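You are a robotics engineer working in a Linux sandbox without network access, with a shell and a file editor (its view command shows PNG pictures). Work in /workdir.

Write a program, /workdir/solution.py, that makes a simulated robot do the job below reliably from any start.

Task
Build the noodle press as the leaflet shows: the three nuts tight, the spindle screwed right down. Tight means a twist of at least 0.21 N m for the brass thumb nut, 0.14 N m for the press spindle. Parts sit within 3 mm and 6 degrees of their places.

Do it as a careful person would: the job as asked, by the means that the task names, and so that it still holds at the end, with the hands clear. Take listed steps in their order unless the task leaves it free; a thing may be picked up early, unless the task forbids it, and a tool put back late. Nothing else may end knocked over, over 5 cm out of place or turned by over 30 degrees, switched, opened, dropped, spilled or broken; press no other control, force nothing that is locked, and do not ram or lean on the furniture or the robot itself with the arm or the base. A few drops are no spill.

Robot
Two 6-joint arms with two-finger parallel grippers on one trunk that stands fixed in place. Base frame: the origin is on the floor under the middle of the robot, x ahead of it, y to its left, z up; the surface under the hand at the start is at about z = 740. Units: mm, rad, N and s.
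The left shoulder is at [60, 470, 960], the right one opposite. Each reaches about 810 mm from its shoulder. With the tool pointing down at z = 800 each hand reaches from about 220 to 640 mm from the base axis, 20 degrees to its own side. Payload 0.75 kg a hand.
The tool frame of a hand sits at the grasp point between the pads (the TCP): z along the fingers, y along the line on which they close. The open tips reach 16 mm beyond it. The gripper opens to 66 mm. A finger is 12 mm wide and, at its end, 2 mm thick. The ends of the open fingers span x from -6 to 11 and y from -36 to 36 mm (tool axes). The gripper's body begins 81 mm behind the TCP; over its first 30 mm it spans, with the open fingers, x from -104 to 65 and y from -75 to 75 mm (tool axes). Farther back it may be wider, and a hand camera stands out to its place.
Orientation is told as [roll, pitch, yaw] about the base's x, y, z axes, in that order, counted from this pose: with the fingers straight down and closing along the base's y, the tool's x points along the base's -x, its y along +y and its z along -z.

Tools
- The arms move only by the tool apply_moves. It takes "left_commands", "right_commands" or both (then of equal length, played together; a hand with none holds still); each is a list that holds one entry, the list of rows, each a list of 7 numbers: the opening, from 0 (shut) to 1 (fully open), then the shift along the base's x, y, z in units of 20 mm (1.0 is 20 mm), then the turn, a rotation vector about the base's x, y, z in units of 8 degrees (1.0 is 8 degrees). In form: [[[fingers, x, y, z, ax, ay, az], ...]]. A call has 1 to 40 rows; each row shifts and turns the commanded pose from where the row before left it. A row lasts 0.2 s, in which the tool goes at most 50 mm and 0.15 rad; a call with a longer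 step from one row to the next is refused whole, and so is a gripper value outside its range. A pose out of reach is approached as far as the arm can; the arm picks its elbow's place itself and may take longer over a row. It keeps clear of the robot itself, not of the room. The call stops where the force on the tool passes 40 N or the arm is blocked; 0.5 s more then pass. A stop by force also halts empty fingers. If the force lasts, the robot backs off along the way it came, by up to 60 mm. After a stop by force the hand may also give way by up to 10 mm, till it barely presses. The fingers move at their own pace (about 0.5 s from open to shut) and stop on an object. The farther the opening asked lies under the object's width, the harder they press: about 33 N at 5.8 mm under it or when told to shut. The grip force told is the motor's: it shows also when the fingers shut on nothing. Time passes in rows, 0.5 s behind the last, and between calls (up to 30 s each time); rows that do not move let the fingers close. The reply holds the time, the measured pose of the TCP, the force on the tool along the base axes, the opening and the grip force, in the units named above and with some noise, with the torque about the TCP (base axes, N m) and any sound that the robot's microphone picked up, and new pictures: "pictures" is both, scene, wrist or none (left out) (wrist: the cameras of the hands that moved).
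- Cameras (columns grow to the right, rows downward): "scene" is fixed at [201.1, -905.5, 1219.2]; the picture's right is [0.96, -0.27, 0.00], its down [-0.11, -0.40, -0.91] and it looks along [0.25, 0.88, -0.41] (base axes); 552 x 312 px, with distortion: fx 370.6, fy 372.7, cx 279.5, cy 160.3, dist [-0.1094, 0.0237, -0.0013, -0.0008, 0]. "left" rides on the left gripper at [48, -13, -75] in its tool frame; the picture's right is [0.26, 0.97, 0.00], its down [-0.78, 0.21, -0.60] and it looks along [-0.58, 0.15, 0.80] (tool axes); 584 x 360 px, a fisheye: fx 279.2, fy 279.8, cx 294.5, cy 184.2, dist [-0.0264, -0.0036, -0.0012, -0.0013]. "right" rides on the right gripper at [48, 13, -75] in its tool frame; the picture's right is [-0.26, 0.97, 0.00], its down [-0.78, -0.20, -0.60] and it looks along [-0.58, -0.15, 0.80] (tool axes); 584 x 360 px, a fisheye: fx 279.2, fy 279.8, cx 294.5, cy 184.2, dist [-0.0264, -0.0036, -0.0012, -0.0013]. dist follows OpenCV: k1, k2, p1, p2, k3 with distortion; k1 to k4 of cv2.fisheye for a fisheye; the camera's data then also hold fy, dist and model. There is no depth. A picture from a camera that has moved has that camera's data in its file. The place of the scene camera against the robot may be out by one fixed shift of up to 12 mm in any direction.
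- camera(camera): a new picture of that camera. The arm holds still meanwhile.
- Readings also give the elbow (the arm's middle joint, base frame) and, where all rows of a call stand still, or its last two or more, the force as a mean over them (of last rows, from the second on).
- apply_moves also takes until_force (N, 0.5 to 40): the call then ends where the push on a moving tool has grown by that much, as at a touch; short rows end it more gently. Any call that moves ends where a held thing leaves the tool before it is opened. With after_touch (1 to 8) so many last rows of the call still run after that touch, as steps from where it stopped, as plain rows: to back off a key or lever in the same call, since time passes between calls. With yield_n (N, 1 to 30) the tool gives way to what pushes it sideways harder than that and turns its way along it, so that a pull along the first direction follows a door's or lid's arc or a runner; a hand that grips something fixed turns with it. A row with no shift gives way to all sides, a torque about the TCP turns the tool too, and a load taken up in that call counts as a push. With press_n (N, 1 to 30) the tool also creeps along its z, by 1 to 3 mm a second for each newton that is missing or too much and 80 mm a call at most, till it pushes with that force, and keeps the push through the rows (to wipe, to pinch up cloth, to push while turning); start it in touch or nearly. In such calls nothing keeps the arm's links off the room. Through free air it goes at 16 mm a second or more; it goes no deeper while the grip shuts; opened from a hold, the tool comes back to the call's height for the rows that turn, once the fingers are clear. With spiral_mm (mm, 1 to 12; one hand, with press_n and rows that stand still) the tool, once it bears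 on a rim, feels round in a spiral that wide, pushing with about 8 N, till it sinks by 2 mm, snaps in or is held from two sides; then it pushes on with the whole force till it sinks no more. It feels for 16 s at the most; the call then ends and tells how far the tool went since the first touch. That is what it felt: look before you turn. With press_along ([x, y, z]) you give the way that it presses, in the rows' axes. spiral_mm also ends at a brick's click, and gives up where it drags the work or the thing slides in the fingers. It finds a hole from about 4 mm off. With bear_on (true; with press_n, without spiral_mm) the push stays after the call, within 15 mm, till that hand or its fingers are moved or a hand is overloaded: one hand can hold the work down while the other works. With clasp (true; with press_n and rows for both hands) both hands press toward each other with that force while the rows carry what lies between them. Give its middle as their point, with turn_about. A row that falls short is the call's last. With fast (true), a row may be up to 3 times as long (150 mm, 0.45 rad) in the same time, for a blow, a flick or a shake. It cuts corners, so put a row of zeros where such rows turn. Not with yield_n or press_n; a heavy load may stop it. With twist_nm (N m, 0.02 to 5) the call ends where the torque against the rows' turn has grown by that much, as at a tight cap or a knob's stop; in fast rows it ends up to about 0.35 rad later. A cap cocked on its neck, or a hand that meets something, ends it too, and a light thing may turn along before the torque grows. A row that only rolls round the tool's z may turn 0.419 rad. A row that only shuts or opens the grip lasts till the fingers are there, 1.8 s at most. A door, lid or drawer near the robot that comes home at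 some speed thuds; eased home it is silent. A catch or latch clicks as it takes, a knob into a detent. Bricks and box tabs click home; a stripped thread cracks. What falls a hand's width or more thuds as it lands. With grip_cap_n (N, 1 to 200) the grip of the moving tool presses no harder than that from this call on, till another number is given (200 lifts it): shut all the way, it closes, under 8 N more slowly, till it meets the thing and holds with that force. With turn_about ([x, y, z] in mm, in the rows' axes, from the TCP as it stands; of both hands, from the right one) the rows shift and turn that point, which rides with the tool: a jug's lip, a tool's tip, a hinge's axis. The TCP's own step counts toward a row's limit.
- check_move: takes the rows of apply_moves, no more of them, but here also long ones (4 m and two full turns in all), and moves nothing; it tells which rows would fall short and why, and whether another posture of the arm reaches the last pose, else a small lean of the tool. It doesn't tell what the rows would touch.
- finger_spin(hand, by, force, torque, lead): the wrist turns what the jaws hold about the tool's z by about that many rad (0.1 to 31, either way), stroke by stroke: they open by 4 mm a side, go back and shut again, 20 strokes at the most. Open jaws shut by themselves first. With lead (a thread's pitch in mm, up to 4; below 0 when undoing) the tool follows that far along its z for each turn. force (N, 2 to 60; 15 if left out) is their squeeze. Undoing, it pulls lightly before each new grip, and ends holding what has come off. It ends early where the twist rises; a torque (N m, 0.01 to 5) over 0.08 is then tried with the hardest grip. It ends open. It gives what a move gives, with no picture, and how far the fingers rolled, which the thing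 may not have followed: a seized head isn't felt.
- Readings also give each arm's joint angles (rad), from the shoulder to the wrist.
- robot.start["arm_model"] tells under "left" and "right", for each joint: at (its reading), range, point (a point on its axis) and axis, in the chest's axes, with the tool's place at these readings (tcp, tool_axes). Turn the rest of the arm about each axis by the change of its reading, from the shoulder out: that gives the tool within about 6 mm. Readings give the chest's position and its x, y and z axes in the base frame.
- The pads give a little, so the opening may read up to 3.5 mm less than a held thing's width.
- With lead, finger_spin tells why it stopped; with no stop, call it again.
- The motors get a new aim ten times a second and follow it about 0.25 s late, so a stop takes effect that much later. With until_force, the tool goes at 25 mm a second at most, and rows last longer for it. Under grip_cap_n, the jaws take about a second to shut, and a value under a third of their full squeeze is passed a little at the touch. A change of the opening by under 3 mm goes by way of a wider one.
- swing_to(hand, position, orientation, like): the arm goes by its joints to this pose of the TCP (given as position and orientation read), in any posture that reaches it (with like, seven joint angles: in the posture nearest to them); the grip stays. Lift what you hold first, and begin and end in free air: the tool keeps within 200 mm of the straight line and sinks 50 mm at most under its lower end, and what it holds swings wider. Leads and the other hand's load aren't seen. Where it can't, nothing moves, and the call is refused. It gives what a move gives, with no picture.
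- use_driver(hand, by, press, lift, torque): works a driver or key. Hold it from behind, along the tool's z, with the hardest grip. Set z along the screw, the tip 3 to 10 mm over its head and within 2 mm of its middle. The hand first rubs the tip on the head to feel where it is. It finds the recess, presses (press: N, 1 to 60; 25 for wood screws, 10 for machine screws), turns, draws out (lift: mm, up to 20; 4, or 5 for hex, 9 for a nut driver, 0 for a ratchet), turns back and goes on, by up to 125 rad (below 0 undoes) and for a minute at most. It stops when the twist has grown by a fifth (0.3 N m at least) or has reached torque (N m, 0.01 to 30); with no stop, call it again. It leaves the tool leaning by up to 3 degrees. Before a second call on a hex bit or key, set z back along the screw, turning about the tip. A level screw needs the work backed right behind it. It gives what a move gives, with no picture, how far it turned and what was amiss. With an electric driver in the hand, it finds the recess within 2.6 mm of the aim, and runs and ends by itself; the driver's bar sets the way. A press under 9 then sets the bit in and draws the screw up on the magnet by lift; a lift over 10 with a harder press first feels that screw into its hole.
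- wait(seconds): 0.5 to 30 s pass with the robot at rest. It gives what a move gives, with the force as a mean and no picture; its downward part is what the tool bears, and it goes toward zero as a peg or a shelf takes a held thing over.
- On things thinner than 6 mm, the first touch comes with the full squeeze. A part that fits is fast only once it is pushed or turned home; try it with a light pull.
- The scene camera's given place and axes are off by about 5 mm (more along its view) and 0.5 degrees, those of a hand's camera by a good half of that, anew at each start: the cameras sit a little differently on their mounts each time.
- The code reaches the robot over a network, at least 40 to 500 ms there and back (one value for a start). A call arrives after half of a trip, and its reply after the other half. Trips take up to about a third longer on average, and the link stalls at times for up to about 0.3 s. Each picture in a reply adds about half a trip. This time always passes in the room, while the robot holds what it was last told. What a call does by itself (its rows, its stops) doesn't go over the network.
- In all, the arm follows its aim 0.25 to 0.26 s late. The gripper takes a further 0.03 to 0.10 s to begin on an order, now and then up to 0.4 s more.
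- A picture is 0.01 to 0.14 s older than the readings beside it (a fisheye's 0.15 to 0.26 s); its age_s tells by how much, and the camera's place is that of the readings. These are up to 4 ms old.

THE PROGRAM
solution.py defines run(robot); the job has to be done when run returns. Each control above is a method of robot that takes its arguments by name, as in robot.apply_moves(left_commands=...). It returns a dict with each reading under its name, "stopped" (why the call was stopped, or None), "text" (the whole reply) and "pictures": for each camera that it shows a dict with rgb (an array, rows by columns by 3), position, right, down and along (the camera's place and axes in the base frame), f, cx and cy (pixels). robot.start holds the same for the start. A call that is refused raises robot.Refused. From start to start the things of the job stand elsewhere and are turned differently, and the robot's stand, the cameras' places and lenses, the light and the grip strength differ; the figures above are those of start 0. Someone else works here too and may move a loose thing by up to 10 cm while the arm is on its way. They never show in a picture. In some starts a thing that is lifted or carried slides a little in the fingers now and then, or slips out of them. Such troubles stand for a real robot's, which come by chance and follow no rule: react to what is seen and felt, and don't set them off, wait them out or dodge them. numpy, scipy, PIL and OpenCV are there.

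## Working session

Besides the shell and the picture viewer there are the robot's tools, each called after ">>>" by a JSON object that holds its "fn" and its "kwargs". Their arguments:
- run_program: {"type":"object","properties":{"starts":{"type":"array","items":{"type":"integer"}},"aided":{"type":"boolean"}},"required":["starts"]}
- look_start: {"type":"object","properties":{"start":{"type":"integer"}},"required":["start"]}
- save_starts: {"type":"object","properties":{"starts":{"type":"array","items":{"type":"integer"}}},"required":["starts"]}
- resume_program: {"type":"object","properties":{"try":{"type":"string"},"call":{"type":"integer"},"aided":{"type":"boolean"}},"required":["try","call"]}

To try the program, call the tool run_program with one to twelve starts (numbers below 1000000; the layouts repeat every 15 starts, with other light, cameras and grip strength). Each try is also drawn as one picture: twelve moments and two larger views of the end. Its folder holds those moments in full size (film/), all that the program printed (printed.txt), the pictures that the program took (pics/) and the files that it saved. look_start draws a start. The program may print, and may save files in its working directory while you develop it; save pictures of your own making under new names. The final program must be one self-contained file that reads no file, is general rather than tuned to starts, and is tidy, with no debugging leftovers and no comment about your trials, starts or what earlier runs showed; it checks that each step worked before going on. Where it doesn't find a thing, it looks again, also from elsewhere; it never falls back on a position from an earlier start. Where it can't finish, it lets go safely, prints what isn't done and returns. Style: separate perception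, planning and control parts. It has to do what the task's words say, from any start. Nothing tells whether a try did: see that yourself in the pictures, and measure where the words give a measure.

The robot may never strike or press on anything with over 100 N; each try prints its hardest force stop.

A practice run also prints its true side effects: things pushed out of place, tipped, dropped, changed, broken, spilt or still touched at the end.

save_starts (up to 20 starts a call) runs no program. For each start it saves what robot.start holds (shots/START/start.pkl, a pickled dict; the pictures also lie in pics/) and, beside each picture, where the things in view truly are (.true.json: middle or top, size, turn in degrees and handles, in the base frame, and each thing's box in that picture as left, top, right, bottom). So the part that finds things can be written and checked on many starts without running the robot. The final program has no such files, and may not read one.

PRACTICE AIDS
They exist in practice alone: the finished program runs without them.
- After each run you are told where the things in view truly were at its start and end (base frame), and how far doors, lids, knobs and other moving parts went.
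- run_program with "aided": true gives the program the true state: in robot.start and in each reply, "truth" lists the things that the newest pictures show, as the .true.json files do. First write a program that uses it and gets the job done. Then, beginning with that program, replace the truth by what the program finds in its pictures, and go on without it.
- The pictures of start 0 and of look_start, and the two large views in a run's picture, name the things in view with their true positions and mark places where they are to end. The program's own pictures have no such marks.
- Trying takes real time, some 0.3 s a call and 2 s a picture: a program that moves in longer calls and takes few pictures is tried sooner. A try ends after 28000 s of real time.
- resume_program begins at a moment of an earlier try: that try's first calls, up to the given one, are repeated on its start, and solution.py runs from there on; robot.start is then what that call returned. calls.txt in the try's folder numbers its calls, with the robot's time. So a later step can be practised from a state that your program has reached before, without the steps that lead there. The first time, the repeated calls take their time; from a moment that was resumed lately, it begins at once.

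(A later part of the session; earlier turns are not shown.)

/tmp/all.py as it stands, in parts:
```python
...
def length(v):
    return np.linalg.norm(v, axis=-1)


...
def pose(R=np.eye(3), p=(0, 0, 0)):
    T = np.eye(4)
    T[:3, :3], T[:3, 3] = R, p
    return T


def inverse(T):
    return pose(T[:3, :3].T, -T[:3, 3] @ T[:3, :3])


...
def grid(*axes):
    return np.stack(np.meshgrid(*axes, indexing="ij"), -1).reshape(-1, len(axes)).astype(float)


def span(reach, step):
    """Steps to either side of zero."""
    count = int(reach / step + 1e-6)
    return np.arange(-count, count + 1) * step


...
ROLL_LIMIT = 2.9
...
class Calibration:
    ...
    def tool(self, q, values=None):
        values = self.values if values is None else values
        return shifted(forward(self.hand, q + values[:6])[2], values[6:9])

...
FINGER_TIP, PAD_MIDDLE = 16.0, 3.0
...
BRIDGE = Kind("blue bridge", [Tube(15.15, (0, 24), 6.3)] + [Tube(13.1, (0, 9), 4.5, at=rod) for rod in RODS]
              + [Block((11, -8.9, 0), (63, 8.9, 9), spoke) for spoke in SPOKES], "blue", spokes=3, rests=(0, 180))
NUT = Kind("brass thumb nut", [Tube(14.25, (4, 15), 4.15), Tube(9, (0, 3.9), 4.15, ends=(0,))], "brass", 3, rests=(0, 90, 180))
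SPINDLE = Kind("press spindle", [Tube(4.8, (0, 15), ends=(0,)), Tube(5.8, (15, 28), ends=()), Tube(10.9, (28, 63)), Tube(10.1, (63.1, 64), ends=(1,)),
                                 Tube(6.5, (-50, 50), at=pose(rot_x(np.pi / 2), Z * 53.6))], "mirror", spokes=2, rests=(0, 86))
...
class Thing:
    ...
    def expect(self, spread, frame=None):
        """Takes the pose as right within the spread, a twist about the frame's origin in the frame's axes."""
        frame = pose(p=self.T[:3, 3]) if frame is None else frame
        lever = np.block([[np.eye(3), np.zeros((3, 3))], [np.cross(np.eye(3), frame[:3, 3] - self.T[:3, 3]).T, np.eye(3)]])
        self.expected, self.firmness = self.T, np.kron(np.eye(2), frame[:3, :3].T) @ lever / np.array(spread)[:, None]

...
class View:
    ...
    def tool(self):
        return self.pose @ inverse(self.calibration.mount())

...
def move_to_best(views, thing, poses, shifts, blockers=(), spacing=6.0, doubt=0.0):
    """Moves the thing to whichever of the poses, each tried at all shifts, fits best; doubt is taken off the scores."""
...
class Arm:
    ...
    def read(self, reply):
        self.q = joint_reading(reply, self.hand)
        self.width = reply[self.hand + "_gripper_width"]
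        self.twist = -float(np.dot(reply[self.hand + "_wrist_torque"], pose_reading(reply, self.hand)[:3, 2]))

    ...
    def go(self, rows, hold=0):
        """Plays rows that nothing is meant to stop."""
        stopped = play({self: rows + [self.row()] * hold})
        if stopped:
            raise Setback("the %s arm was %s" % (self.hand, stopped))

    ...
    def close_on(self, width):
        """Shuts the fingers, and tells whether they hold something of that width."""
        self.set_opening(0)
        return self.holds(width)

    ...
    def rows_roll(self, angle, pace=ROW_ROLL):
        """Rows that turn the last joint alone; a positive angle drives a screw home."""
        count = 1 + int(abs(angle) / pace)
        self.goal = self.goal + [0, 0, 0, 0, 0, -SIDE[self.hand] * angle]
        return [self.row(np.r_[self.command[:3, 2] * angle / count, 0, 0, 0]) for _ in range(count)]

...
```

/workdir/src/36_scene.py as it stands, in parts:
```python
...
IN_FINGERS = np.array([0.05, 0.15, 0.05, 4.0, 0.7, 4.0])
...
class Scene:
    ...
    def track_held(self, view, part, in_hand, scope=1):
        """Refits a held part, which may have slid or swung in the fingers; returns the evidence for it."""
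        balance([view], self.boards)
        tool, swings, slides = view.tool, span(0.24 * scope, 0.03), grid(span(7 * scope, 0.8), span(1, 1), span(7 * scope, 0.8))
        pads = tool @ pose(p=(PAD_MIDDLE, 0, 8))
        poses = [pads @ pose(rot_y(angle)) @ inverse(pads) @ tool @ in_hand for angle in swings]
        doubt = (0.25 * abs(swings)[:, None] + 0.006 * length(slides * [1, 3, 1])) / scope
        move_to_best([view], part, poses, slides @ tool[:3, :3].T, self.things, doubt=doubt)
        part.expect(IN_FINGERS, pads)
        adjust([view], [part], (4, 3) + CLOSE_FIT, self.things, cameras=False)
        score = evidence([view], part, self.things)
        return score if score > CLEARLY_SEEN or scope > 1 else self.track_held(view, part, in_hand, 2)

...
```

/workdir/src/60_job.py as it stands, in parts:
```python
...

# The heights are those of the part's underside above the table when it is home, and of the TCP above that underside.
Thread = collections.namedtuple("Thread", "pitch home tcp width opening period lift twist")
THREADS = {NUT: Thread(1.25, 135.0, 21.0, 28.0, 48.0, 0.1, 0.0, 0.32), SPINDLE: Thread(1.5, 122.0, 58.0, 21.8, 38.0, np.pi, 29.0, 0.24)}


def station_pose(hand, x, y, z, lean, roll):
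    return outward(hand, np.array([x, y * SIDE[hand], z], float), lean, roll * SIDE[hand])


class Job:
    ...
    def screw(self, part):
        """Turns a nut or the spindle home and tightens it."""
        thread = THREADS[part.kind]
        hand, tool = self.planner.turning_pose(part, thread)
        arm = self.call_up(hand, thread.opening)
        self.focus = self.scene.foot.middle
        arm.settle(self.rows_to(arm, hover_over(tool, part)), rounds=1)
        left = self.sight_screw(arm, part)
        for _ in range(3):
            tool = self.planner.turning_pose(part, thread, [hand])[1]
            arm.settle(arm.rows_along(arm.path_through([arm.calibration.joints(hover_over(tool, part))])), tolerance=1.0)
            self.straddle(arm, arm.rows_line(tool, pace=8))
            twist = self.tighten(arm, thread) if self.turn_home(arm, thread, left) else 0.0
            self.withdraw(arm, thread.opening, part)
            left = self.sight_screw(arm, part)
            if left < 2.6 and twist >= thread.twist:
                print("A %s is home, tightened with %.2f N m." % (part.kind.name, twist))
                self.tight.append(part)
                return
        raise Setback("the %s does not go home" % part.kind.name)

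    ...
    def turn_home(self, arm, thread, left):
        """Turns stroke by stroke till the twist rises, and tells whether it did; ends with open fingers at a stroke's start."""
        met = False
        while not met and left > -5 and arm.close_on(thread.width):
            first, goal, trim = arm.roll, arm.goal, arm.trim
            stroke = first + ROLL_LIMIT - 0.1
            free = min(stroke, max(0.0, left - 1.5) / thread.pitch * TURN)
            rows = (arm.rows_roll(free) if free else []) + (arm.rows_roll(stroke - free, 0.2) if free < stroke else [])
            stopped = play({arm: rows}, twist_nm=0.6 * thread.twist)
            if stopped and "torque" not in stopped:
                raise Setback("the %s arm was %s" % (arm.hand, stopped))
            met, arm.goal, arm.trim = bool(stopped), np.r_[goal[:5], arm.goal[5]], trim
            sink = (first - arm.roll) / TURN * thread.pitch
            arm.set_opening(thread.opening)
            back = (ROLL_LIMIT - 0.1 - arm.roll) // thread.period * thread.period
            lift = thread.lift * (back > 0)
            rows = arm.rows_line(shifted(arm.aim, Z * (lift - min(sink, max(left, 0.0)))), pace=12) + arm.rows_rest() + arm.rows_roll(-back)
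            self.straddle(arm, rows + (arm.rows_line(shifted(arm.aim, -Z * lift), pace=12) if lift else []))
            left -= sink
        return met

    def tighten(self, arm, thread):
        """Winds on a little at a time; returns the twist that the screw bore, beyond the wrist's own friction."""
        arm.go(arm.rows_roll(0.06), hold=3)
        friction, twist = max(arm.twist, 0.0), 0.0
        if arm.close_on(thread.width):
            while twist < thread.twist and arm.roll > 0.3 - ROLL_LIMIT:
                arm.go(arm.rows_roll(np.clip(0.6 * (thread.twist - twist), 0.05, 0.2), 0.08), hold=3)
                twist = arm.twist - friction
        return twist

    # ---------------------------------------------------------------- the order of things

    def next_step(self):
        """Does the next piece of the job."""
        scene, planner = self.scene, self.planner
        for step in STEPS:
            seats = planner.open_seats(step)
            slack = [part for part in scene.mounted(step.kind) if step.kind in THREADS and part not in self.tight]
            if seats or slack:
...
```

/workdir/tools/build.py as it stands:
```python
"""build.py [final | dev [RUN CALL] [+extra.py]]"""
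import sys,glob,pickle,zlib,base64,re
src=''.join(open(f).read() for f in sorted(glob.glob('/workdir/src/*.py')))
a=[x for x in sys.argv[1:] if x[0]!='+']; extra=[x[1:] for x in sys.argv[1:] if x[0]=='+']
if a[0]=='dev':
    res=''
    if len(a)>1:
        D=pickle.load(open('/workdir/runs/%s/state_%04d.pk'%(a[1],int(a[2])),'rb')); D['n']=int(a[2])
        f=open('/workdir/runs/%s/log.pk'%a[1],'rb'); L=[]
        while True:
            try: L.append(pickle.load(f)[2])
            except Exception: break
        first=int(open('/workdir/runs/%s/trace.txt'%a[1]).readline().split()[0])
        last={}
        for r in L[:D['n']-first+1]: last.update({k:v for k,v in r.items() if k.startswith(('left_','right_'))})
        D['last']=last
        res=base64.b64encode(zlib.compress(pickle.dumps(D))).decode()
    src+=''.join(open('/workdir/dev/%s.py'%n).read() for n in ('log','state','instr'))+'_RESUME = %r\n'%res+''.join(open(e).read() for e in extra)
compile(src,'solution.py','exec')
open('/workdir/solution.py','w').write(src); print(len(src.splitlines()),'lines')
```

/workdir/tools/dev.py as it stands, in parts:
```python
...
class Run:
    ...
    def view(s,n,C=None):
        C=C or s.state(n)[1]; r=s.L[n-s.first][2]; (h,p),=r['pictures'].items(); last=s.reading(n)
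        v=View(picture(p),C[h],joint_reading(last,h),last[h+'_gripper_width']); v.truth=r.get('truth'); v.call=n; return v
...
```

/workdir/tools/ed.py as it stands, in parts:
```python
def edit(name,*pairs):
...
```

View /workdir/view/a.png

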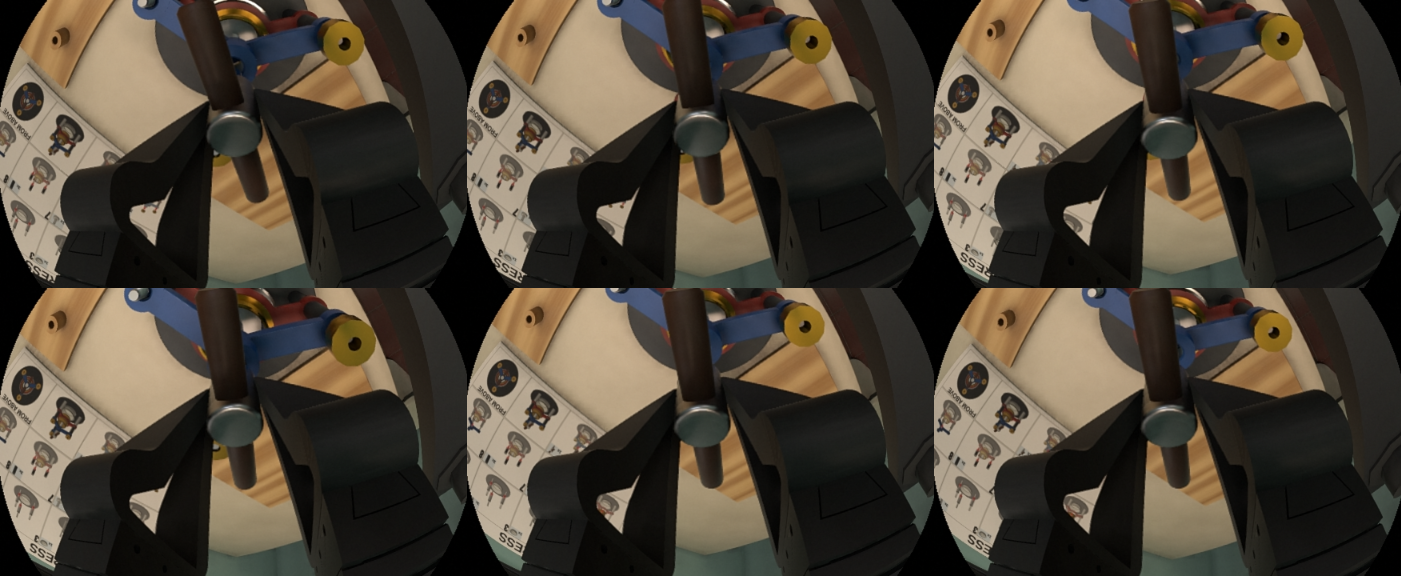

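```bash
cd /workdir; cat > /tmp/e.py <<'E'
exec(open('/workdir/tools/ed.py').read())
edit('src/36_scene.py',
(('''        tool, swings, slides = view.tool, span(0.24 * scope, 0.03)''','''        part.expect(IN_FINGERS, pads)'''),
'''        tool, slides = view.tool, grid(span(7 * scope, 0.8), span(1, 1), span(7 * scope, 0.8))
        pads, angles, part.T = tool @ pose(p=(PAD_MIDDLE, 0, 8)), span(0.24 * scope, 0.03), tool @ in_hand
        doubt = (0.25 * abs(angles)[:, None] + 0.006 * length(slides * [1, 3, 1])) / scope
        for hinge, turn in [(part.T, rot_z)] * (scope > 1 and part.kind in (BRIDGE, SPINDLE)) + [(pads, rot_y)]:
            poses = [hinge @ pose(turn(angle)) @ inverse(hinge) @ part.T for angle in angles]
            move_to_best([view], part, poses, slides @ tool[:3, :3].T, self.things, doubt=doubt)
'''))
E
cat tools/ed.py; ls src; python /tmp/e.py; sed -n '/def track_held/,/def track_seated/p' src/36_scene.py
```

```text
def edit(name,*pairs):
    p='/workdir/'+(name if '/' in name else 'src/'+name); s=open(p).read()
    for a,b in pairs:
        if isinstance(a,tuple):
            i=s.index(a[0]); j=s.index(a[1],i+1) if a[1] else len(s); s=s[:i]+b+s[j:]
        else:
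            assert s.count(a)==1,(s.count(a),a); s=s.replace(a,b)
    open(p,'w').write(s)
00_head.py
10_geometry.py
20_models.py
30_view.py
31_sweep.py
32_ground.py
34_parts.py
36_scene.py
40_planning.py
42_drag.py
50_control.py
60_job.py
    def track_held(self, view, part, in_hand, scope=1):
        """Refits a held part, which may have slid or swung in the fingers; returns the evidence for it."""
        balance([view], self.boards)
        tool, slides = view.tool, grid(span(7 * scope, 0.8), span(1, 1), span(7 * scope, 0.8))
        pads, angles, part.T = tool @ pose(p=(PAD_MIDDLE, 0, 8)), span(0.24 * scope, 0.03), tool @ in_hand
        doubt = (0.25 * abs(angles)[:, None] + 0.006 * length(slides * [1, 3, 1])) / scope
        for hinge, turn in [(part.T, rot_z)] * (scope > 1 and part.kind in (BRIDGE, SPINDLE)) + [(pads, rot_y)]:
            poses = [hinge @ pose(turn(angle)) @ inverse(hinge) @ part.T for angle in angles]
            move_to_best([view], part, poses, slides @ tool[:3, :3].T, self.things, doubt=doubt)
        part.expect(IN_FINGERS, pads)
        adjust([view], [part], (4, 3) + CLOSE_FIT, self.things, cameras=False)
        score = evidence([view], part, self.things)
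        return score if score > CLEARLY_SEEN or scope > 1 else self.track_held(view, part, in_hand, 2)

    def track_seated(self, view, part, seat, highest):
```

```bash
cd /workdir; grep -n "MORE\|tighten\|stroke\|stopped\|screw" runs/018*/trace.txt | cut -c1-210 | head -70
```

```text
3: 565 1347.6     screw 0.59 brass thumb nut (386.2,15.9,889.7) t0.6 err(1.2,5.9,-1.3) t0 gap (-0.3,-0.6,7.2)(0.2,0.1,0.0)
5: 571 1362.8    stroke [('-2.80', '0.07', 'w27.3', '(1.7,1.1,2.1)(0.3,-0.3,0.5)')] {'twist_nm': 0.192}
7: 575 1372.7    stroke [('-2.80', '-0.00', 'w27.0', '(4.6,-1.0,0.0)(-0.2,-0.8,0.8)')] {'twist_nm': 0.192}
9: 582 1390.2    stroke [('-2.80', '0.07', 'w27.3', '(3.7,-0.0,4.7)(-0.2,-0.8,1.1)')] {'twist_nm': 0.192}
11: 589 1407.4    stroke [('-2.80', '0.05', 'w27.3', '(3.1,-0.1,0.9)(-0.4,-0.8,0.7)')] {'twist_nm': 0.192}
13: 593 1417.3    stroke [('-2.80', '0.05', 'w27.8', '(2.5,0.8,-2.1)(-0.0,-0.6,0.9)')] {'twist_nm': 0.192}
15: 599 1434.9    stroke [('-2.80', '0.09', 'w27.3', '(1.9,1.0,-2.1)(0.1,-0.4,0.6)')] {'twist_nm': 0.192}
17: 603 1448.0    stroke [('-2.80', '0.08', 'w27.3', '(3.6,0.2,-3.4)(-0.1,-0.5,0.9)')] {'twist_nm': 0.192}
19: 607 1458.9    stroke [('0.19', '-0.19', 'w27.4', '(0.0,0.0,0.0)(0.0,0.0,0.0)')] {'twist_nm': 0.192}
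20: 607 1458.9    stopped: stopped in row 14 (left hand): the torque grew by the amount asked; the commanded pose is now the measured one ['-0.19'] {'twist_nm': 0.192}
22: 619 1481.9    tighten 0.36 2.74:0.01:48.3 2.74:0.08:27.4 2.55:0.17:27.3 2.46:0.14:27.1 2.35:0.16:26.6 2.25:0.14:26.2 2.14:0.37:26.2 miss (-2.9,-4.4,1.6)(-0.9,-1.0,0.7)
24: 621 1484.0 MORE 2.02 2.04 tw 0.48 w 26.2 (-3.5,-4.2,1.7)(-0.9,-0.9,0.9) [] None
25: 622 1485.7 MORE 1.92 1.93 tw 0.01 w 24.6 (-5.2,-4.7,1.5)(-0.9,-0.9,-0.3) [] None
26: 623 1487.4 MORE 1.82 1.83 tw 0.10 w 23.7 (-6.8,-5.6,1.5)(-1.0,-1.0,-0.2) [] None
28: 625 1489.4 MORE 1.72 1.73 tw 0.13 w 22.1 (-8.4,-5.3,1.4)(-0.9,-0.7,-0.2) [] None
29: 626 1491.1 MORE 1.62 1.63 tw 0.08 w 20.1 (-10.2,-5.3,1.6)(-0.9,-0.7,-0.5) [] None
30: 627 1492.8 MORE 1.52 1.53 tw 0.26 w 18.8 (-11.5,-4.8,1.4)(-0.9,-0.5,-0.4) [] None
32: 629 1494.9 MORE 1.42 1.43 tw 0.06 w 15.8 (-13.2,-3.8,1.2)(-0.5,-0.2,-0.5) [] None
33: 630 1496.6 MORE 1.32 1.33 tw 0.17 w 13.5 (-14.5,-2.8,1.1)(-0.5,-0.1,-0.7) [] None
34: 631 1498.4 MORE 1.22 1.23 tw 0.07 w 11.8 (-14.4,-2.2,1.1)(-0.5,-0.0,-0.6) [] None
36: 633 1500.1 MORE 1.12 1.14 tw -0.03 w 0.0 (-14.8,-3.8,1.7)(-0.8,0.0,-0.1) [] stopped in row 4 (left hand): the held thing left the tool; the commanded pose is now the measured one
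39: 636 1503.4     screw 0.58 brass thumb nut (389.4,16.9,883.4) t0.1 err(2.4,7.9,0.4) t0 gap (-0.3,0.1,2.5)(0.1,-0.1,-0.0)
132: 696 1640.0     screw 0.63 press spindle (334.6,-27.2,902.5) t0.5 err(3.6,3.8,-0.5) t0 gap (-0.0,0.1,9.1)(-0.0,0.3,-0.0)
134: 702 1654.3    stroke [('-2.80', '0.08', 'w21.0', '(-1.1,-3.2,-1.0)(-0.5,1.1,0.8)')] {'twist_nm': 0.144}
136: 707 1665.4    stroke [('-2.80', '0.11', 'w21.0', '(-1.0,-2.3,-2.8)(-0.5,1.0,0.8)')] {'twist_nm': 0.144}
138: 711 1674.1    stroke [('-2.80', '0.06', 'w21.0', '(-0.9,-2.7,-0.7)(-0.4,0.9,0.8)')] {'twist_nm': 0.144}
140: 716 1685.3    stroke [('-2.80', '0.07', 'w21.0', '(-1.2,-2.6,-1.9)(-0.4,1.0,0.4)')] {'twist_nm': 0.144}
142: 720 1694.0    stroke [('-2.80', '0.11', 'w21.0', '(-1.0,-2.6,-0.6)(-0.3,0.9,0.6)')] {'twist_nm': 0.144}
144: 724 1702.7    stroke [('-2.80', '0.06', 'w21.0', '(-1.0,-1.8,-1.6)(-0.2,0.8,0.6)')] {'twist_nm': 0.144}
146: 728 1711.8    stroke [('-2.80', '0.06', 'w21.0', '(-1.1,-2.8,-2.0)(-0.5,1.1,0.7)')] {'twist_nm': 0.144}
148: 732 1720.6    stroke [('-2.80', '0.07', 'w21.0', '(-0.9,-2.6,0.4)(0.1,0.8,0.4)')] {'twist_nm': 0.144}
150: 736 1729.3    stroke [('-2.80', '0.04', 'w21.0', '(-0.9,-2.2,-0.6)(-0.3,0.8,0.5)')] {'twist_nm': 0.144}
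152: 740 1738.1    stroke [('-2.80', '0.06', 'w21.0', '(-0.9,-1.3,-1.7)(-0.1,0.8,0.5)')] {'twist_nm': 0.144}
154: 744 1748.8    stroke [('-2.80', '0.09', 'w21.0', '(-1.1,-2.7,-2.2)(-0.4,1.1,0.2)')] {'twist_nm': 0.144}
156: 748 1760.0    stroke [('-2.80', '0.13', 'w21.1', '(-0.8,-1.9,-2.2)(-0.3,0.9,0.7)')] {'twist_nm': 0.144}
158: 752 1767.6    stroke [('0.12', '-0.19', 'w21.1', '(0.0,0.0,0.0)(0.0,0.0,0.0)')] {'twist_nm': 0.144}
159: 752 1767.6    stopped: stopped in row 3 (right hand): the torque grew by the amount asked; the commanded pose is now the measured one ['-0.19'] {'twist_nm': 0.144}
161: 765 1789.6    tighten 0.24 0.06:0.05:37.9 0.06:0.15:20.8 -0.08:0.25:21.0 -0.13:0.26:21.0 -0.18:0.26:20.8 -0.23:0.23:21.0 -0.28:0.14:20.8 -0.37:0.29:21.1 miss (0.3,0.2,4.3)(-0.2,-0.7,0.3)
163: 767 1791.7 MORE -0.47 -0.47 tw 0.31 w 21.1 (0.4,0.0,4.3)(-0.3,-0.8,0.6) [] None
164: 768 1793.4 MORE -0.57 -0.57 tw 0.45 w 21.3 (0.5,-0.1,4.2)(-0.4,-1.0,0.8) [] None
165: 769 1795.2 MORE -0.67 -0.64 tw 1.07 w 22.5 (0.8,-0.2,4.4)(-0.9,-1.2,2.3) [] None
167: 771 1797.2 MORE -0.77 -0.74 tw 1.14 w 25.1 (1.2,-0.2,5.7)(-0.9,-1.4,2.4) [] None
168: 772 1798.9 MORE -0.87 -0.82 tw 1.88 w 27.3 (1.4,-0.2,6.2)(-1.2,-1.6,4.0) [] None
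169: 773 1800.7 MORE -0.97 -0.92 tw 2.03 w 28.8 (0.1,-0.0,6.7)(-1.4,-1.7,4.3) [] None
171: 775 1802.7 MORE -1.07 -1.03 tw 1.84 w 29.4 (-1.9,0.4,7.0)(-1.7,-1.5,3.9) [] None
172: 776 1804.4 MORE -1.17 -1.12 tw 1.89 w 29.8 (-3.0,1.2,7.1)(-1.8,-1.4,4.5) [] None
173: 777 1806.1 MORE -1.27 -1.22 tw 2.01 w 30.1 (-4.3,2.0,7.0)(-1.9,-1.1,4.5) [] None
175: 779 1808.2 MORE -1.37 -1.32 tw 1.93 w 30.6 (-5.2,3.0,7.2)(-1.9,-1.2,4.7) [] None
176: 780 1809.9 MORE -1.47 -1.41 tw 2.19 w 30.9 (-6.4,2.8,7.4)(-2.1,-1.0,5.1) [] None
177: 781 1811.6 MORE -1.57 -1.51 tw 2.12 w 31.3 (-6.8,3.0,7.3)(-2.2,-1.1,5.1) [] None
179: 783 1813.7 MORE -1.67 -1.62 tw 2.04 w 31.6 (-7.9,3.5,7.5)(-2.1,-0.6,5.0) [] None
180: 784 1815.4 MORE -1.77 -1.73 tw 1.74 w 31.9 (-8.5,4.0,7.6)(-2.5,-0.7,4.5) [] None
189:    job.screw(S.mounted(SPINDLE)[0])
193:  File "solution.py", line 2176, in screw
194:    left = self.sight_screw(arm, part)
195:  File "solution.py", line 2154, in sight_screw
```

```bash
cd /workdir; cat > /tmp/e.py <<'E'
exec(open('/workdir/tools/ed.py').read())
edit('36_scene.py',("[(part.T, rot_z)] * (scope > 1 and part.kind in (BRIDGE, SPINDLE))","[(part.T, rot_z)] * (part.kind in (BRIDGE, SPINDLE))"),
 ("which may have slid or swung in the fingers;","which may have slid, spun or swung in the fingers;"))
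edit('60_job.py',
(("# The heights are those of the part's underside above the table when","\n\n\ndef station_pose"),
'''# The heights are those of the part's underside above the table when it is home, and of the TCP above that underside.
# A stroke ends where the twist has grown by `stop`; `tight` is the twist that the task asks for.
Thread = collections.namedtuple("Thread", "pitch home tcp width opening period lift stop tight")
THREADS = {NUT: Thread(1.25, 135.0, 21.0, 28.0, 48.0, 0.1, 0.0, 0.19, 0.21),
           SPINDLE: Thread(1.5, 122.0, 58.0, 21.8, 38.0, np.pi, 29.0, 0.145, 0.14)}
AIMED_TWIST, TWIST_DOUBT = 0.32, 0.06'''),
("if left < 2.6 and twist >= thread.twist:","if left < 3.2 and twist >= thread.tight + TWIST_DOUBT:"),
("twist_nm=0.6 * thread.twist","twist_nm=thread.stop"),
(("    def tighten(","    # ---------------------------------------------------------------- the order"),
'''    def tighten(self, arm, thread):
        """Winds on a little at a time while the grip holds; returns the twist that the screw bore, beyond the wrist's own friction."""
        arm.go(arm.rows_roll(0.06), hold=3)
        friction, twist = max(arm.twist, 0.0), 0.0
        if arm.close_on(thread.width):
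            while twist < AIMED_TWIST and arm.roll > 0.3 - ROLL_LIMIT and arm.width > thread.width - 2.8:
                arm.go(arm.rows_roll(np.clip(0.6 * (AIMED_TWIST - twist), 0.05, 0.15), 0.08), hold=3)
                twist = max(twist, arm.twist - friction)
        return twist

'''))
E
python /tmp/e.py; python tools/build.py dev; python tools/plansim.py 0 2>&1 | tail -20
```

```text
2427 lines
0: DRAGl12(-136,-32)->(377,26) dis:r27>27(3) L:l12>12d15(1) L:l12>12d15(1) L:l31>60(5) hol:l12>12(1) cup:r10>12d5(2) pis:l2>12d5(0) S:l0>0(0) S:l0>0(0) S:l24>24(1) bri:r24>24(2) nut:l0>0(0) nut:l0>0(0) nut:l24>24(1) spi:r24>24(0) (24 s)
```

>>> {"fn": "run_program", "kwargs": {"starts": [60,61,62,63,64,65,67,68,69,70,73,74], "aided": true}}

```text
start 60: the program ran to its end; ended at 3316 s after 1403 calls; force stops 0; side effects: none; picture: runs/019_start60/film.png
truly, at the start (base frame, mm): iron press foot middle [475.0, 5.0, 814.0], turned -89.0 degrees; catch dish middle [375.0, -298.0, 761.0], turned 93.0 degrees; long steel sleeve middle [434.0, 130.0, 780.0], turned -10.0 degrees; short black sleeve middle [311.0, 367.0, 772.0], turned -113.0 degrees; long steel sleeve middle [478.0, 160.0, 780.0], turned 1.0 degrees; short black sleeve middle [318.0, 212.0, 772.0], turned -77.0 degrees; long steel sleeve middle [665.0, 203.0, 749.0], turned 90.0 degrees; short black sleeve middle [535.0, 169.0, 772.0], turned -28.0 degrees; red cup holder middle [542.0, 387.0, 754.0], turned -138.0 degrees; brass noodle cup middle [369.0, -415.0, 773.0], turned 146.0 degrees; piston middle [317.0, 431.0, 776.0], turned -110.0 degrees; blue bridge middle [540.0, -347.0, 762.0], turned -147.0 degrees; brass thumb nut middle [529.0, 260.0, 757.0], turned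 90.0 degrees; brass thumb nut middle [458.0, 200.0, 757.0], turned 76.0 degrees; brass thumb nut middle [384.0, 163.0, 757.0], turned 104.0 degrees; press spindle middle [462.0, -161.0, 782.0], turned 161.0 degrees
truly, at the end (base frame, mm): iron press foot middle [358.0, 7.0, 814.0], turned -20.0 degrees; catch dish middle [361.0, 8.0, 764.0], turned -109.0 degrees; long steel sleeve middle [290.0, -5.0, 783.0], turned -12.0 degrees; short black sleeve middle [404.0, -47.0, 843.0], turned 136.0 degrees; long steel sleeve middle [383.0, 73.0, 783.0], turned -24.0 degrees; short black sleeve middle [383.0, 73.0, 843.0], turned -84.0 degrees; long steel sleeve middle [404.0, -46.0, 783.0], turned 129.0 degrees; short black sleeve middle [290.0, -5.0, 843.0], turned -67.0 degrees; red cup holder middle [342.0, 4.0, 817.0], turned 100.0 degrees; brass noodle cup middle [359.0, 8.0, 818.0], turned -69.0 degrees; piston middle [359.0, 8.0, 828.0], turned 96.0 degrees; blue bridge middle [369.0, -6.0, 878.0], turned -140.0 degrees; brass thumb nut middle [404.0, -46.0, 883.0], turned -35.0 degrees; brass thumb nut middle [382.0, 73.0, 883.0], turned 123.0 degrees; brass thumb nut middle [290.0, -5.0, 883.0], turned 90.0 degrees; press spindle middle [358.0, 7.0, 894.0], turned 118.0 degrees
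Setback: not found: long steel sleeve
Setback: not found: long steel sleeve
Setback: the catch dish does not go into its place
Setback: not found: long steel sleeve
Setback: not found: long steel sleeve
Setback: not found: long steel sleeve
Setback: not found: long steel sleeve
Setback: not found: long steel sleeve
Setback: not found: long steel sleeve
Setback: not found: long steel sleeve
Setback: not found: long steel sleeve
Setback: not found: long steel sleeve
Setback: the brass thumb nut does not go into its place
Setback: the brass thumb nut does not go into its place
Setback: the brass thumb nut does not go into its place
A brass thumb nut is home, tightened with 0.39 N m.
A brass thumb nut is home, tightened with 0.33 N m.
A brass thumb nut is home, tightened with 0.34 N m.
A press spindle is home, tightened with 0.44 N m.
The noodle press is built.

start 61: the program ran to its end; ended at 1110 s after 478 calls; force stops 1, the hardest at 53 N; side effects: none; picture: runs/019_start61/film.png
truly, at the start (base frame, mm): iron press foot middle [465.0, 0.0, 814.0], turned -90.0 degrees; catch dish middle [339.0, -316.0, 761.0], turned 74.0 degrees; long steel sleeve middle [525.0, 202.0, 780.0], turned 52.0 degrees; short black sleeve middle [343.0, 50.0, 762.0], turned 175.0 degrees; long steel sleeve middle [306.0, 319.0, 780.0], turned -145.0 degrees; short black sleeve middle [288.0, 153.0, 772.0], turned 115.0 degrees; long steel sleeve middle [608.0, 42.0, 770.0], turned -46.0 degrees; short black sleeve middle [305.0, 18.0, 762.0], turned -10.0 degrees; red cup holder middle [528.0, 399.0, 754.0], turned -105.0 degrees; brass noodle cup middle [383.0, -186.0, 775.0], turned -101.0 degrees; piston middle [364.0, 174.0, 781.0], turned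 -93.0 degrees; blue bridge middle [525.0, -382.0, 762.0], turned -29.0 degrees; brass thumb nut middle [479.0, 190.0, 757.0], turned 152.0 degrees; brass thumb nut middle [464.0, 255.0, 757.0], turned -57.0 degrees; brass thumb nut middle [423.0, 162.0, 757.0], turned 54.0 degrees; press spindle middle [480.0, -169.0, 782.0], turned 21.0 degrees
truly, at the end (base frame, mm): iron press foot middle [377.0, -60.0, 814.0], turned -168.0 degrees; catch dish middle [378.0, -61.0, 764.0], turned -72.0 degrees; long steel sleeve middle [310.0, -39.0, 783.0], turned -15.0 degrees; short black sleeve middle [276.0, 83.0, 762.0], turned 143.0 degrees; long steel sleeve middle [428.0, -13.0, 783.0], turned -106.0 degrees; short black sleeve middle [288.0, 153.0, 772.0], turned 115.0 degrees; long steel sleeve middle [392.0, -128.0, 783.0], turned -46.0 degrees; short black sleeve middle [548.0, 280.0, 772.0], turned 67.0 degrees; red cup holder middle [381.0, -77.0, 870.0], turned -166.0 degrees; brass noodle cup middle [374.0, -206.0, 775.0], turned -98.0 degrees; piston middle [364.0, 174.0, 781.0], turned -93.0 degrees; blue bridge middle [527.0, -394.0, 762.0], turned -25.0 degrees; brass thumb nut middle [479.0, 190.0, 757.0], turned 152.0 degrees; brass thumb nut middle [464.0, 255.0, 757.0], turned -57.0 degrees; brass thumb nut middle [423.0, 162.0, 757.0], turned 54.0 degrees; press parts board middle [445.0, -292.0, 756.0], turned -89.0 degrees
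Setback: the red cup holder does not go into its place
Setback: the left arm was stopped in row 7 (left hand): the held thing left the tool; the commanded pose is now the measured one
Setback: the right arm was stopped in row 11 (right hand): the held thing left the tool; the commanded pose is now the measured one
Setback: the right arm was stopped in row 9 (right hand): the held thing left the tool; the commanded pose is now the measured one
Setback: the right arm was stopped in row 11 (right hand): the held thing left the tool; the commanded pose is now the measured one
Setback: the right arm was stopped in row 11 (right hand): the held thing left the tool; the commanded pose is now the measured one
Setback: the right arm was stopped in row 3 (right hand): the held thing left the tool; the commanded pose is now the measured one
Setback: the press foot did not follow the hand
Setback: the right arm was stopped in row 7 (right hand): the force on the tool passed its limit at 53 N (the readings are from after the stop); the commanded pose is now the measured one
Setback: the press foot did not follow the hand
Setback: the press foot did not follow the hand
Not done: place a red cup holder; place a brass cup; place a piston; place a short black sleeve; place a short black sleeve; place a short black sleeve; place a blue bridge; place a brass thumb nut; place a brass thumb nut; place a brass thumb nut; place a press spindle; tighten a brass thumb nut; tighten a brass thumb nut; tighten a brass thumb nut; tighten a press spindle

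start 62: the program ran to its end; ended at 1423 s after 539 calls; force stops 0; side effects: sp bridge is still touched; picture: runs/019_start62/film.png
truly, at the start (base frame, mm): iron press foot middle [415.0, -50.0, 814.0], turned -90.0 degrees; catch dish middle [274.0, -429.0, 761.0], turned -62.0 degrees; long steel sleeve middle [288.0, 184.0, 780.0], turned 116.0 degrees; short black sleeve middle [470.0, 375.0, 762.0], turned 133.0 degrees; long steel sleeve middle [388.0, 200.0, 780.0], turned -79.0 degrees; short black sleeve middle [343.0, 114.0, 772.0], turned -61.0 degrees; long steel sleeve middle [274.0, 356.0, 780.0], turned -56.0 degrees; short black sleeve middle [391.0, 322.0, 772.0], turned 36.0 degrees; red cup holder middle [487.0, 262.0, 754.0], turned -90.0 degrees; brass noodle cup middle [255.0, -245.0, 775.0], turned 28.0 degrees; piston middle [382.0, 389.0, 771.0], turned -134.0 degrees; blue bridge middle [461.0, -364.0, 762.0], turned 17.0 degrees; brass thumb nut middle [562.0, 145.0, 757.0], turned -25.0 degrees; brass thumb nut middle [482.0, 128.0, 757.0], turned -5.0 degrees; brass thumb nut middle [416.0, 152.0, 757.0], turned 3.0 degrees; press spindle middle [504.0, -213.0, 782.0], turned 30.0 degrees
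truly, at the end (base frame, mm): iron press foot middle [391.0, -46.0, 814.0], turned -110.0 degrees; catch dish middle [389.0, -45.0, 764.0], turned 68.0 degrees; long steel sleeve middle [337.0, -91.0, 783.0], turned -117.0 degrees; short black sleeve middle [337.0, -91.0, 843.0], turned -158.0 degrees; long steel sleeve middle [379.0, 23.0, 783.0], turned -84.0 degrees; short black sleeve middle [380.0, 22.0, 843.0], turned -64.0 degrees; long steel sleeve middle [456.0, -71.0, 783.0], turned 61.0 degrees; short black sleeve middle [456.0, -71.0, 843.0], turned 141.0 degrees; red cup holder middle [389.0, -29.0, 817.0], turned 10.0 degrees; brass noodle cup middle [391.0, -47.0, 818.0], turned -109.0 degrees; piston middle [391.0, -47.0, 828.0], turned -17.0 degrees; blue bridge middle [386.0, -30.0, 908.0], turned 10.0 degrees; brass thumb nut middle [563.0, 146.0, 757.0], turned -25.0 degrees; press spindle middle [504.0, -213.0, 782.0], turned 30.0 degrees; press parts board middle [406.0, 218.0, 751.0], turned -90.0 degrees; press parts board middle [380.0, -322.0, 756.0], turned -90.0 degrees
Setback: the red cup holder has swung too far in the fingers
Setback: the blue bridge does not go into its place
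Setback: the blue bridge does not go into its place
Setback: the blue bridge does not go into its place
Setback: a pose lies out of reach
Setback: a pose lies out of reach
Setback: a pose lies out of reach
Setback: a pose lies out of reach
Setback: a pose lies out of reach
Setback: a pose lies out of reach
Setback: a pose lies out of reach
Setback: a pose lies out of reach
Setback: a pose lies out of reach
Setback: a pose lies out of reach
Setback: a pose lies out of reach
Setback: a pose lies out of reach
Setback: a pose lies out of reach
Setback: a pose lies out of reach
Setback: a pose lies out of reach
Setback: a pose lies out of reach
Setback: a pose lies out of reach
Could not clear the right hand: a pose lies out of reach
Not done: place a blue bridge; place a brass thumb nut; place a brass thumb nut; place a brass thumb nut; place a press spindle; tighten a brass thumb nut; tighten a brass thumb nut; tighten a brass thumb nut; tighten a press spindle

start 63: the program ran to its end; ended at 1181 s after 467 calls; force stops 0; side effects: sp bridge is still touched; picture: runs/019_start63/film.png
truly, at the start (base frame, mm): iron press foot middle [475.0, -14.0, 814.0], turned -91.0 degrees; catch dish middle [362.0, -403.0, 761.0], turned 125.0 degrees; long steel sleeve middle [302.0, 426.0, 770.0], turned -12.0 degrees; short black sleeve middle [370.0, 293.0, 772.0], turned -96.0 degrees; long steel sleeve middle [418.0, 417.0, 770.0], turned 69.0 degrees; short black sleeve middle [295.0, 289.0, 772.0], turned -47.0 degrees; long steel sleeve middle [597.0, 114.0, 770.0], turned -84.0 degrees; short black sleeve middle [615.0, 75.0, 762.0], turned -100.0 degrees; red cup holder middle [539.0, 269.0, 754.0], turned 178.0 degrees; brass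 noodle cup middle [407.0, -175.0, 775.0], turned 34.0 degrees; piston middle [307.0, 368.0, 781.0], turned 177.0 degrees; blue bridge middle [606.0, -391.0, 762.0], turned -103.0 degrees; brass thumb nut middle [580.0, 167.0, 757.0], turned -90.0 degrees; brass thumb nut middle [521.0, 130.0, 757.0], turned 26.0 degrees; brass thumb nut middle [450.0, 167.0, 757.0], turned -90.0 degrees; press spindle middle [540.0, -172.0, 782.0], turned -90.0 degrees
truly, at the end (base frame, mm): iron press foot middle [363.0, 17.0, 814.0], turned -35.0 degrees; catch dish middle [364.0, 17.0, 764.0], turned -10.0 degrees; long steel sleeve middle [402.0, 74.0, 783.0], turned -46.0 degrees; short black sleeve middle [403.0, 74.0, 843.0], turned -126.0 degrees; long steel sleeve middle [293.0, 22.0, 783.0], turned 19.0 degrees; short black sleeve middle [293.0, 22.0, 843.0], turned -73.0 degrees; long steel sleeve middle [393.0, -47.0, 783.0], turned -79.0 degrees; short black sleeve middle [393.0, -47.0, 843.0], turned -26.0 degrees; red cup holder middle [346.0, 18.0, 817.0], turned 85.0 degrees; brass noodle cup middle [363.0, 16.0, 818.0], turned 67.0 degrees; piston middle [363.0, 15.0, 828.0], turned 39.0 degrees; blue bridge middle [376.0, 30.0, 910.0], turned -36.0 degrees; brass thumb nut middle [580.0, 171.0, 757.0], turned -91.0 degrees; brass thumb nut middle [520.0, 134.0, 757.0], turned 25.0 degrees; brass thumb nut middle [450.0, 172.0, 757.0], turned -91.0 degrees; press spindle middle [540.0, -172.0, 782.0], turned -90.0 degrees
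Setback: the press foot is not where it was
Setback: the blue bridge does not go into its place
Setback: a pose lies out of reach
Setback: a pose lies out of reach
Setback: a pose lies out of reach
Setback: a pose lies out of reach
Setback: a pose lies out of reach
Setback: a pose lies out of reach
Setback: a pose lies out of reach
Setback: a pose lies out of reach
Setback: a pose lies out of reach
Setback: a pose lies out of reach
Setback: a pose lies out of reach
Setback: a pose lies out of reach
Setback: a pose lies out of reach
Setback: a pose lies out of reach
Setback: a pose lies out of reach
Setback: a pose lies out of reach
Setback: a pose lies out of reach
Setback: a pose lies out of reach
Setback: a pose lies out of reach
Setback: a pose lies out of reach
Could not clear the right hand: a pose lies out of reach
Not done: place a blue bridge; place a brass thumb nut; place a brass thumb nut; place a brass thumb nut; place a press spindle; tighten a brass thumb nut; tighten a brass thumb nut; tighten a brass thumb nut; tighten a press spindle

start 64: the program ran to its end; ended at 528 s after 225 calls; force stops 0; side effects: sp holder is still touched; picture: runs/019_start64/film.png
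truly, at the start (base frame, mm): iron press foot middle [465.0, 0.0, 814.0], turned -90.0 degrees; catch dish middle [386.0, -418.0, 761.0], turned 9.0 degrees; long steel sleeve middle [409.0, 277.0, 780.0], turned -56.0 degrees; short black sleeve middle [301.0, 257.0, 772.0], turned 141.0 degrees; long steel sleeve middle [473.0, 452.0, 749.0], turned 174.0 degrees; short black sleeve middle [361.0, 354.0, 772.0], turned -47.0 degrees; long steel sleeve middle [301.0, 415.0, 770.0], turned -60.0 degrees; short black sleeve middle [314.0, 330.0, 772.0], turned -170.0 degrees; red cup holder middle [554.0, 322.0, 754.0], turned -7.0 degrees; brass noodle cup middle [322.0, -216.0, 775.0], turned -144.0 degrees; piston middle [312.0, 33.0, 771.0], turned 69.0 degrees; blue bridge middle [559.0, -381.0, 762.0], turned -73.0 degrees; brass thumb nut middle [610.0, 131.0, 750.0], turned -150.0 degrees; brass thumb nut middle [518.0, 209.0, 757.0], turned 144.0 degrees; brass thumb nut middle [439.0, 134.0, 757.0], turned 83.0 degrees; press spindle middle [532.0, -152.0, 782.0], turned -68.0 degrees
truly, at the end (base frame, mm): iron press foot middle [374.0, -23.0, 814.0], turned -146.0 degrees; catch dish middle [375.0, -23.0, 764.0], turned -170.0 degrees; long steel sleeve middle [304.0, -28.0, 783.0], turned -84.0 degrees; short black sleeve middle [301.0, 257.0, 772.0], turned 141.0 degrees; long steel sleeve middle [413.0, -81.0, 783.0], turned 70.0 degrees; short black sleeve middle [361.0, 354.0, 772.0], turned -47.0 degrees; long steel sleeve middle [404.0, 40.0, 783.0], turned 171.0 degrees; short black sleeve middle [314.0, 329.0, 772.0], turned -170.0 degrees; red cup holder middle [382.0, -7.0, 885.0], turned -27.0 degrees; brass noodle cup middle [322.0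, -218.0, 775.0], turned -144.0 degrees; piston middle [340.0, 162.0, 781.0], turned 90.0 degrees; blue bridge middle [559.0, -382.0, 762.0], turned -72.0 degrees; brass thumb nut middle [610.0, 131.0, 750.0], turned -150.0 degrees; brass thumb nut middle [517.0, 207.0, 757.0], turned 145.0 degrees; brass thumb nut middle [439.0, 134.0, 757.0], turned 83.0 degrees; press spindle middle [532.0, -154.0, 782.0], turned -68.0 degrees
Setback: the left arm was stopped in row 13 (left hand): the held thing left the tool; the commanded pose is now the measured one
Setback: a pose lies out of reach
Setback: a pose lies out of reach
Setback: a pose lies out of reach
Setback: a pose lies out of reach
Setback: a pose lies out of reach
Setback: a pose lies out of reach
Setback: a pose lies out of reach
Setback: a pose lies out of reach
Setback: a pose lies out of reach
Setback: a pose lies out of reach
Setback: a pose lies out of reach
Setback: a pose lies out of reach
Setback: a pose lies out of reach
Setback: a pose lies out of reach
Setback: a pose lies out of reach
Setback: a pose lies out of reach
Setback: a pose lies out of reach
Setback: a pose lies out of reach
Setback: a pose lies out of reach
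Setback: a pose lies out of reach
Could not clear the left hand: a pose lies out of reach
Not done: place a red cup holder; place a brass cup; place a piston; place a short black sleeve; place a short black sleeve; place a short black sleeve; place a blue bridge; place a brass thumb nut; place a brass thumb nut; place a brass thumb nut; place a press spindle; tighten a brass thumb nut; tighten a brass thumb nut; tighten a brass thumb nut; tighten a press spindle

start 65: the program ran to its end; ended at 2883 s after 1158 calls; force stops 0; side effects: none; picture: runs/019_start65/film.png
truly, at the start (base frame, mm): iron press foot middle [457.0, -188.0, 814.0], turned -88.0 degrees; catch dish middle [384.0, -574.0, 761.0], turned 3.0 degrees; long steel sleeve middle [545.0, 66.0, 780.0], turned 11.0 degrees; short black sleeve middle [414.0, 223.0, 762.0], turned 80.0 degrees; long steel sleeve middle [321.0, 245.0, 749.0], turned -2.0 degrees; short black sleeve middle [326.0, -169.0, 762.0], turned 147.0 degrees; long steel sleeve middle [327.0, -103.0, 770.0], turned 107.0 degrees; short black sleeve middle [608.0, 74.0, 772.0], turned 158.0 degrees; red cup holder middle [518.0, 188.0, 754.0], turned -174.0 degrees; brass noodle cup middle [359.0, -352.0, 775.0], turned 93.0 degrees; piston middle [408.0, -28.0, 781.0], turned 150.0 degrees; blue bridge middle [530.0, -517.0, 762.0], turned -177.0 degrees; brass thumb nut middle [607.0, -125.0, 747.0], turned -168.0 degrees; brass thumb nut middle [527.0, 6.0, 757.0], turned -134.0 degrees; brass thumb nut middle [457.0, 62.0, 757.0], turned 98.0 degrees; press spindle middle [475.0, -392.0, 782.0], turned 108.0 degrees
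truly, at the end (base frame, mm): iron press foot middle [339.0, -133.0, 814.0], turned -87.0 degrees; catch dish middle [341.0, -131.0, 764.0], turned 64.0 degrees; long steel sleeve middle [307.0, -194.0, 783.0], turned 75.0 degrees; short black sleeve middle [307.0, -194.0, 843.0], turned 165.0 degrees; long steel sleeve middle [409.0, -130.0, 783.0], turned -124.0 degrees; short black sleeve middle [302.0, -74.0, 843.0], turned 165.0 degrees; long steel sleeve middle [302.0, -74.0, 783.0], turned 61.0 degrees; short black sleeve middle [409.0, -130.0, 843.0], turned -71.0 degrees; red cup holder middle [357.0, -131.0, 817.0], turned -87.0 degrees; brass noodle cup middle [340.0, -132.0, 818.0], turned 72.0 degrees; piston middle [341.0, -132.0, 828.0], turned 44.0 degrees; blue bridge middle [343.0, -156.0, 872.0], turned 137.0 degrees; brass thumb nut middle [607.0, -125.0, 747.0], turned -168.0 degrees; brass thumb nut middle [516.0, 23.0, 757.0], turned -140.0 degrees; brass thumb nut middle [453.0, 86.0, 757.0], turned 93.0 degrees; press spindle middle [475.0, -394.0, 782.0], turned 109.0 degrees
Setback: the long steel sleeve does not sit in its place
Setback: the left arm was stopped in row 6 (left hand): the held thing left the tool; the commanded pose is now the measured one
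Setback: the right arm was stopped in row 19 (right hand): the held thing left the tool; the commanded pose is now the measured one
Setback: the red cup holder does not go into its place
Setback: the short black sleeve does not go into its place
Setback: the press foot is not where it was
Setback: the blue bridge does not go into its place
Setback: the right arm was stopped in row 7 (right hand): the held thing left the tool; the commanded pose is now the measured one
Setback: not found: blue bridge
Setback: the right arm was stopped in row 10 (right hand): the held thing left the tool; the commanded pose is now the measured one
Setback: not found: blue bridge
Setback: not found: blue bridge
Setback: not found: blue bridge
Setback: not found: blue bridge
Setback: not found: blue bridge
Setback: not found: blue bridge
Setback: not found: blue bridge
Not done: place a blue bridge; place a brass thumb nut; place a brass thumb nut; place a brass thumb nut; place a press spindle; tighten a brass thumb nut; tighten a brass thumb nut; tighten a brass thumb nut; tighten a press spindle

start 67: the program ran to its end; ended at 487 s after 198 calls; force stops 0; side effects: sp leg3 is still touched; picture: runs/019_start67/film.png
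truly, at the start (base frame, mm): iron press foot middle [497.0, -57.0, 814.0], turned -87.0 degrees; catch dish middle [385.0, -351.0, 761.0], turned -176.0 degrees; long steel sleeve middle [358.0, 116.0, 780.0], turned -6.0 degrees; short black sleeve middle [442.0, 111.0, 772.0], turned -95.0 degrees; long steel sleeve middle [351.0, 64.0, 770.0], turned 63.0 degrees; short black sleeve middle [420.0, 52.0, 749.0], turned -177.0 degrees; long steel sleeve middle [351.0, 219.0, 780.0], turned 11.0 degrees; short black sleeve middle [554.0, 112.0, 772.0], turned 129.0 degrees; red cup holder middle [580.0, 290.0, 754.0], turned 57.0 degrees; brass noodle cup middle [476.0, -226.0, 775.0], turned -62.0 degrees; piston middle [363.0, 383.0, 776.0], turned -36.0 degrees; blue bridge middle [547.0, -387.0, 762.0], turned 94.0 degrees; brass thumb nut middle [639.0, 98.0, 757.0], turned -33.0 degrees; brass thumb nut middle [595.0, 148.0, 757.0], turned -179.0 degrees; brass thumb nut middle [454.0, 179.0, 757.0], turned 170.0 degrees; press spindle middle [649.0, -222.0, 782.0], turned 33.0 degrees
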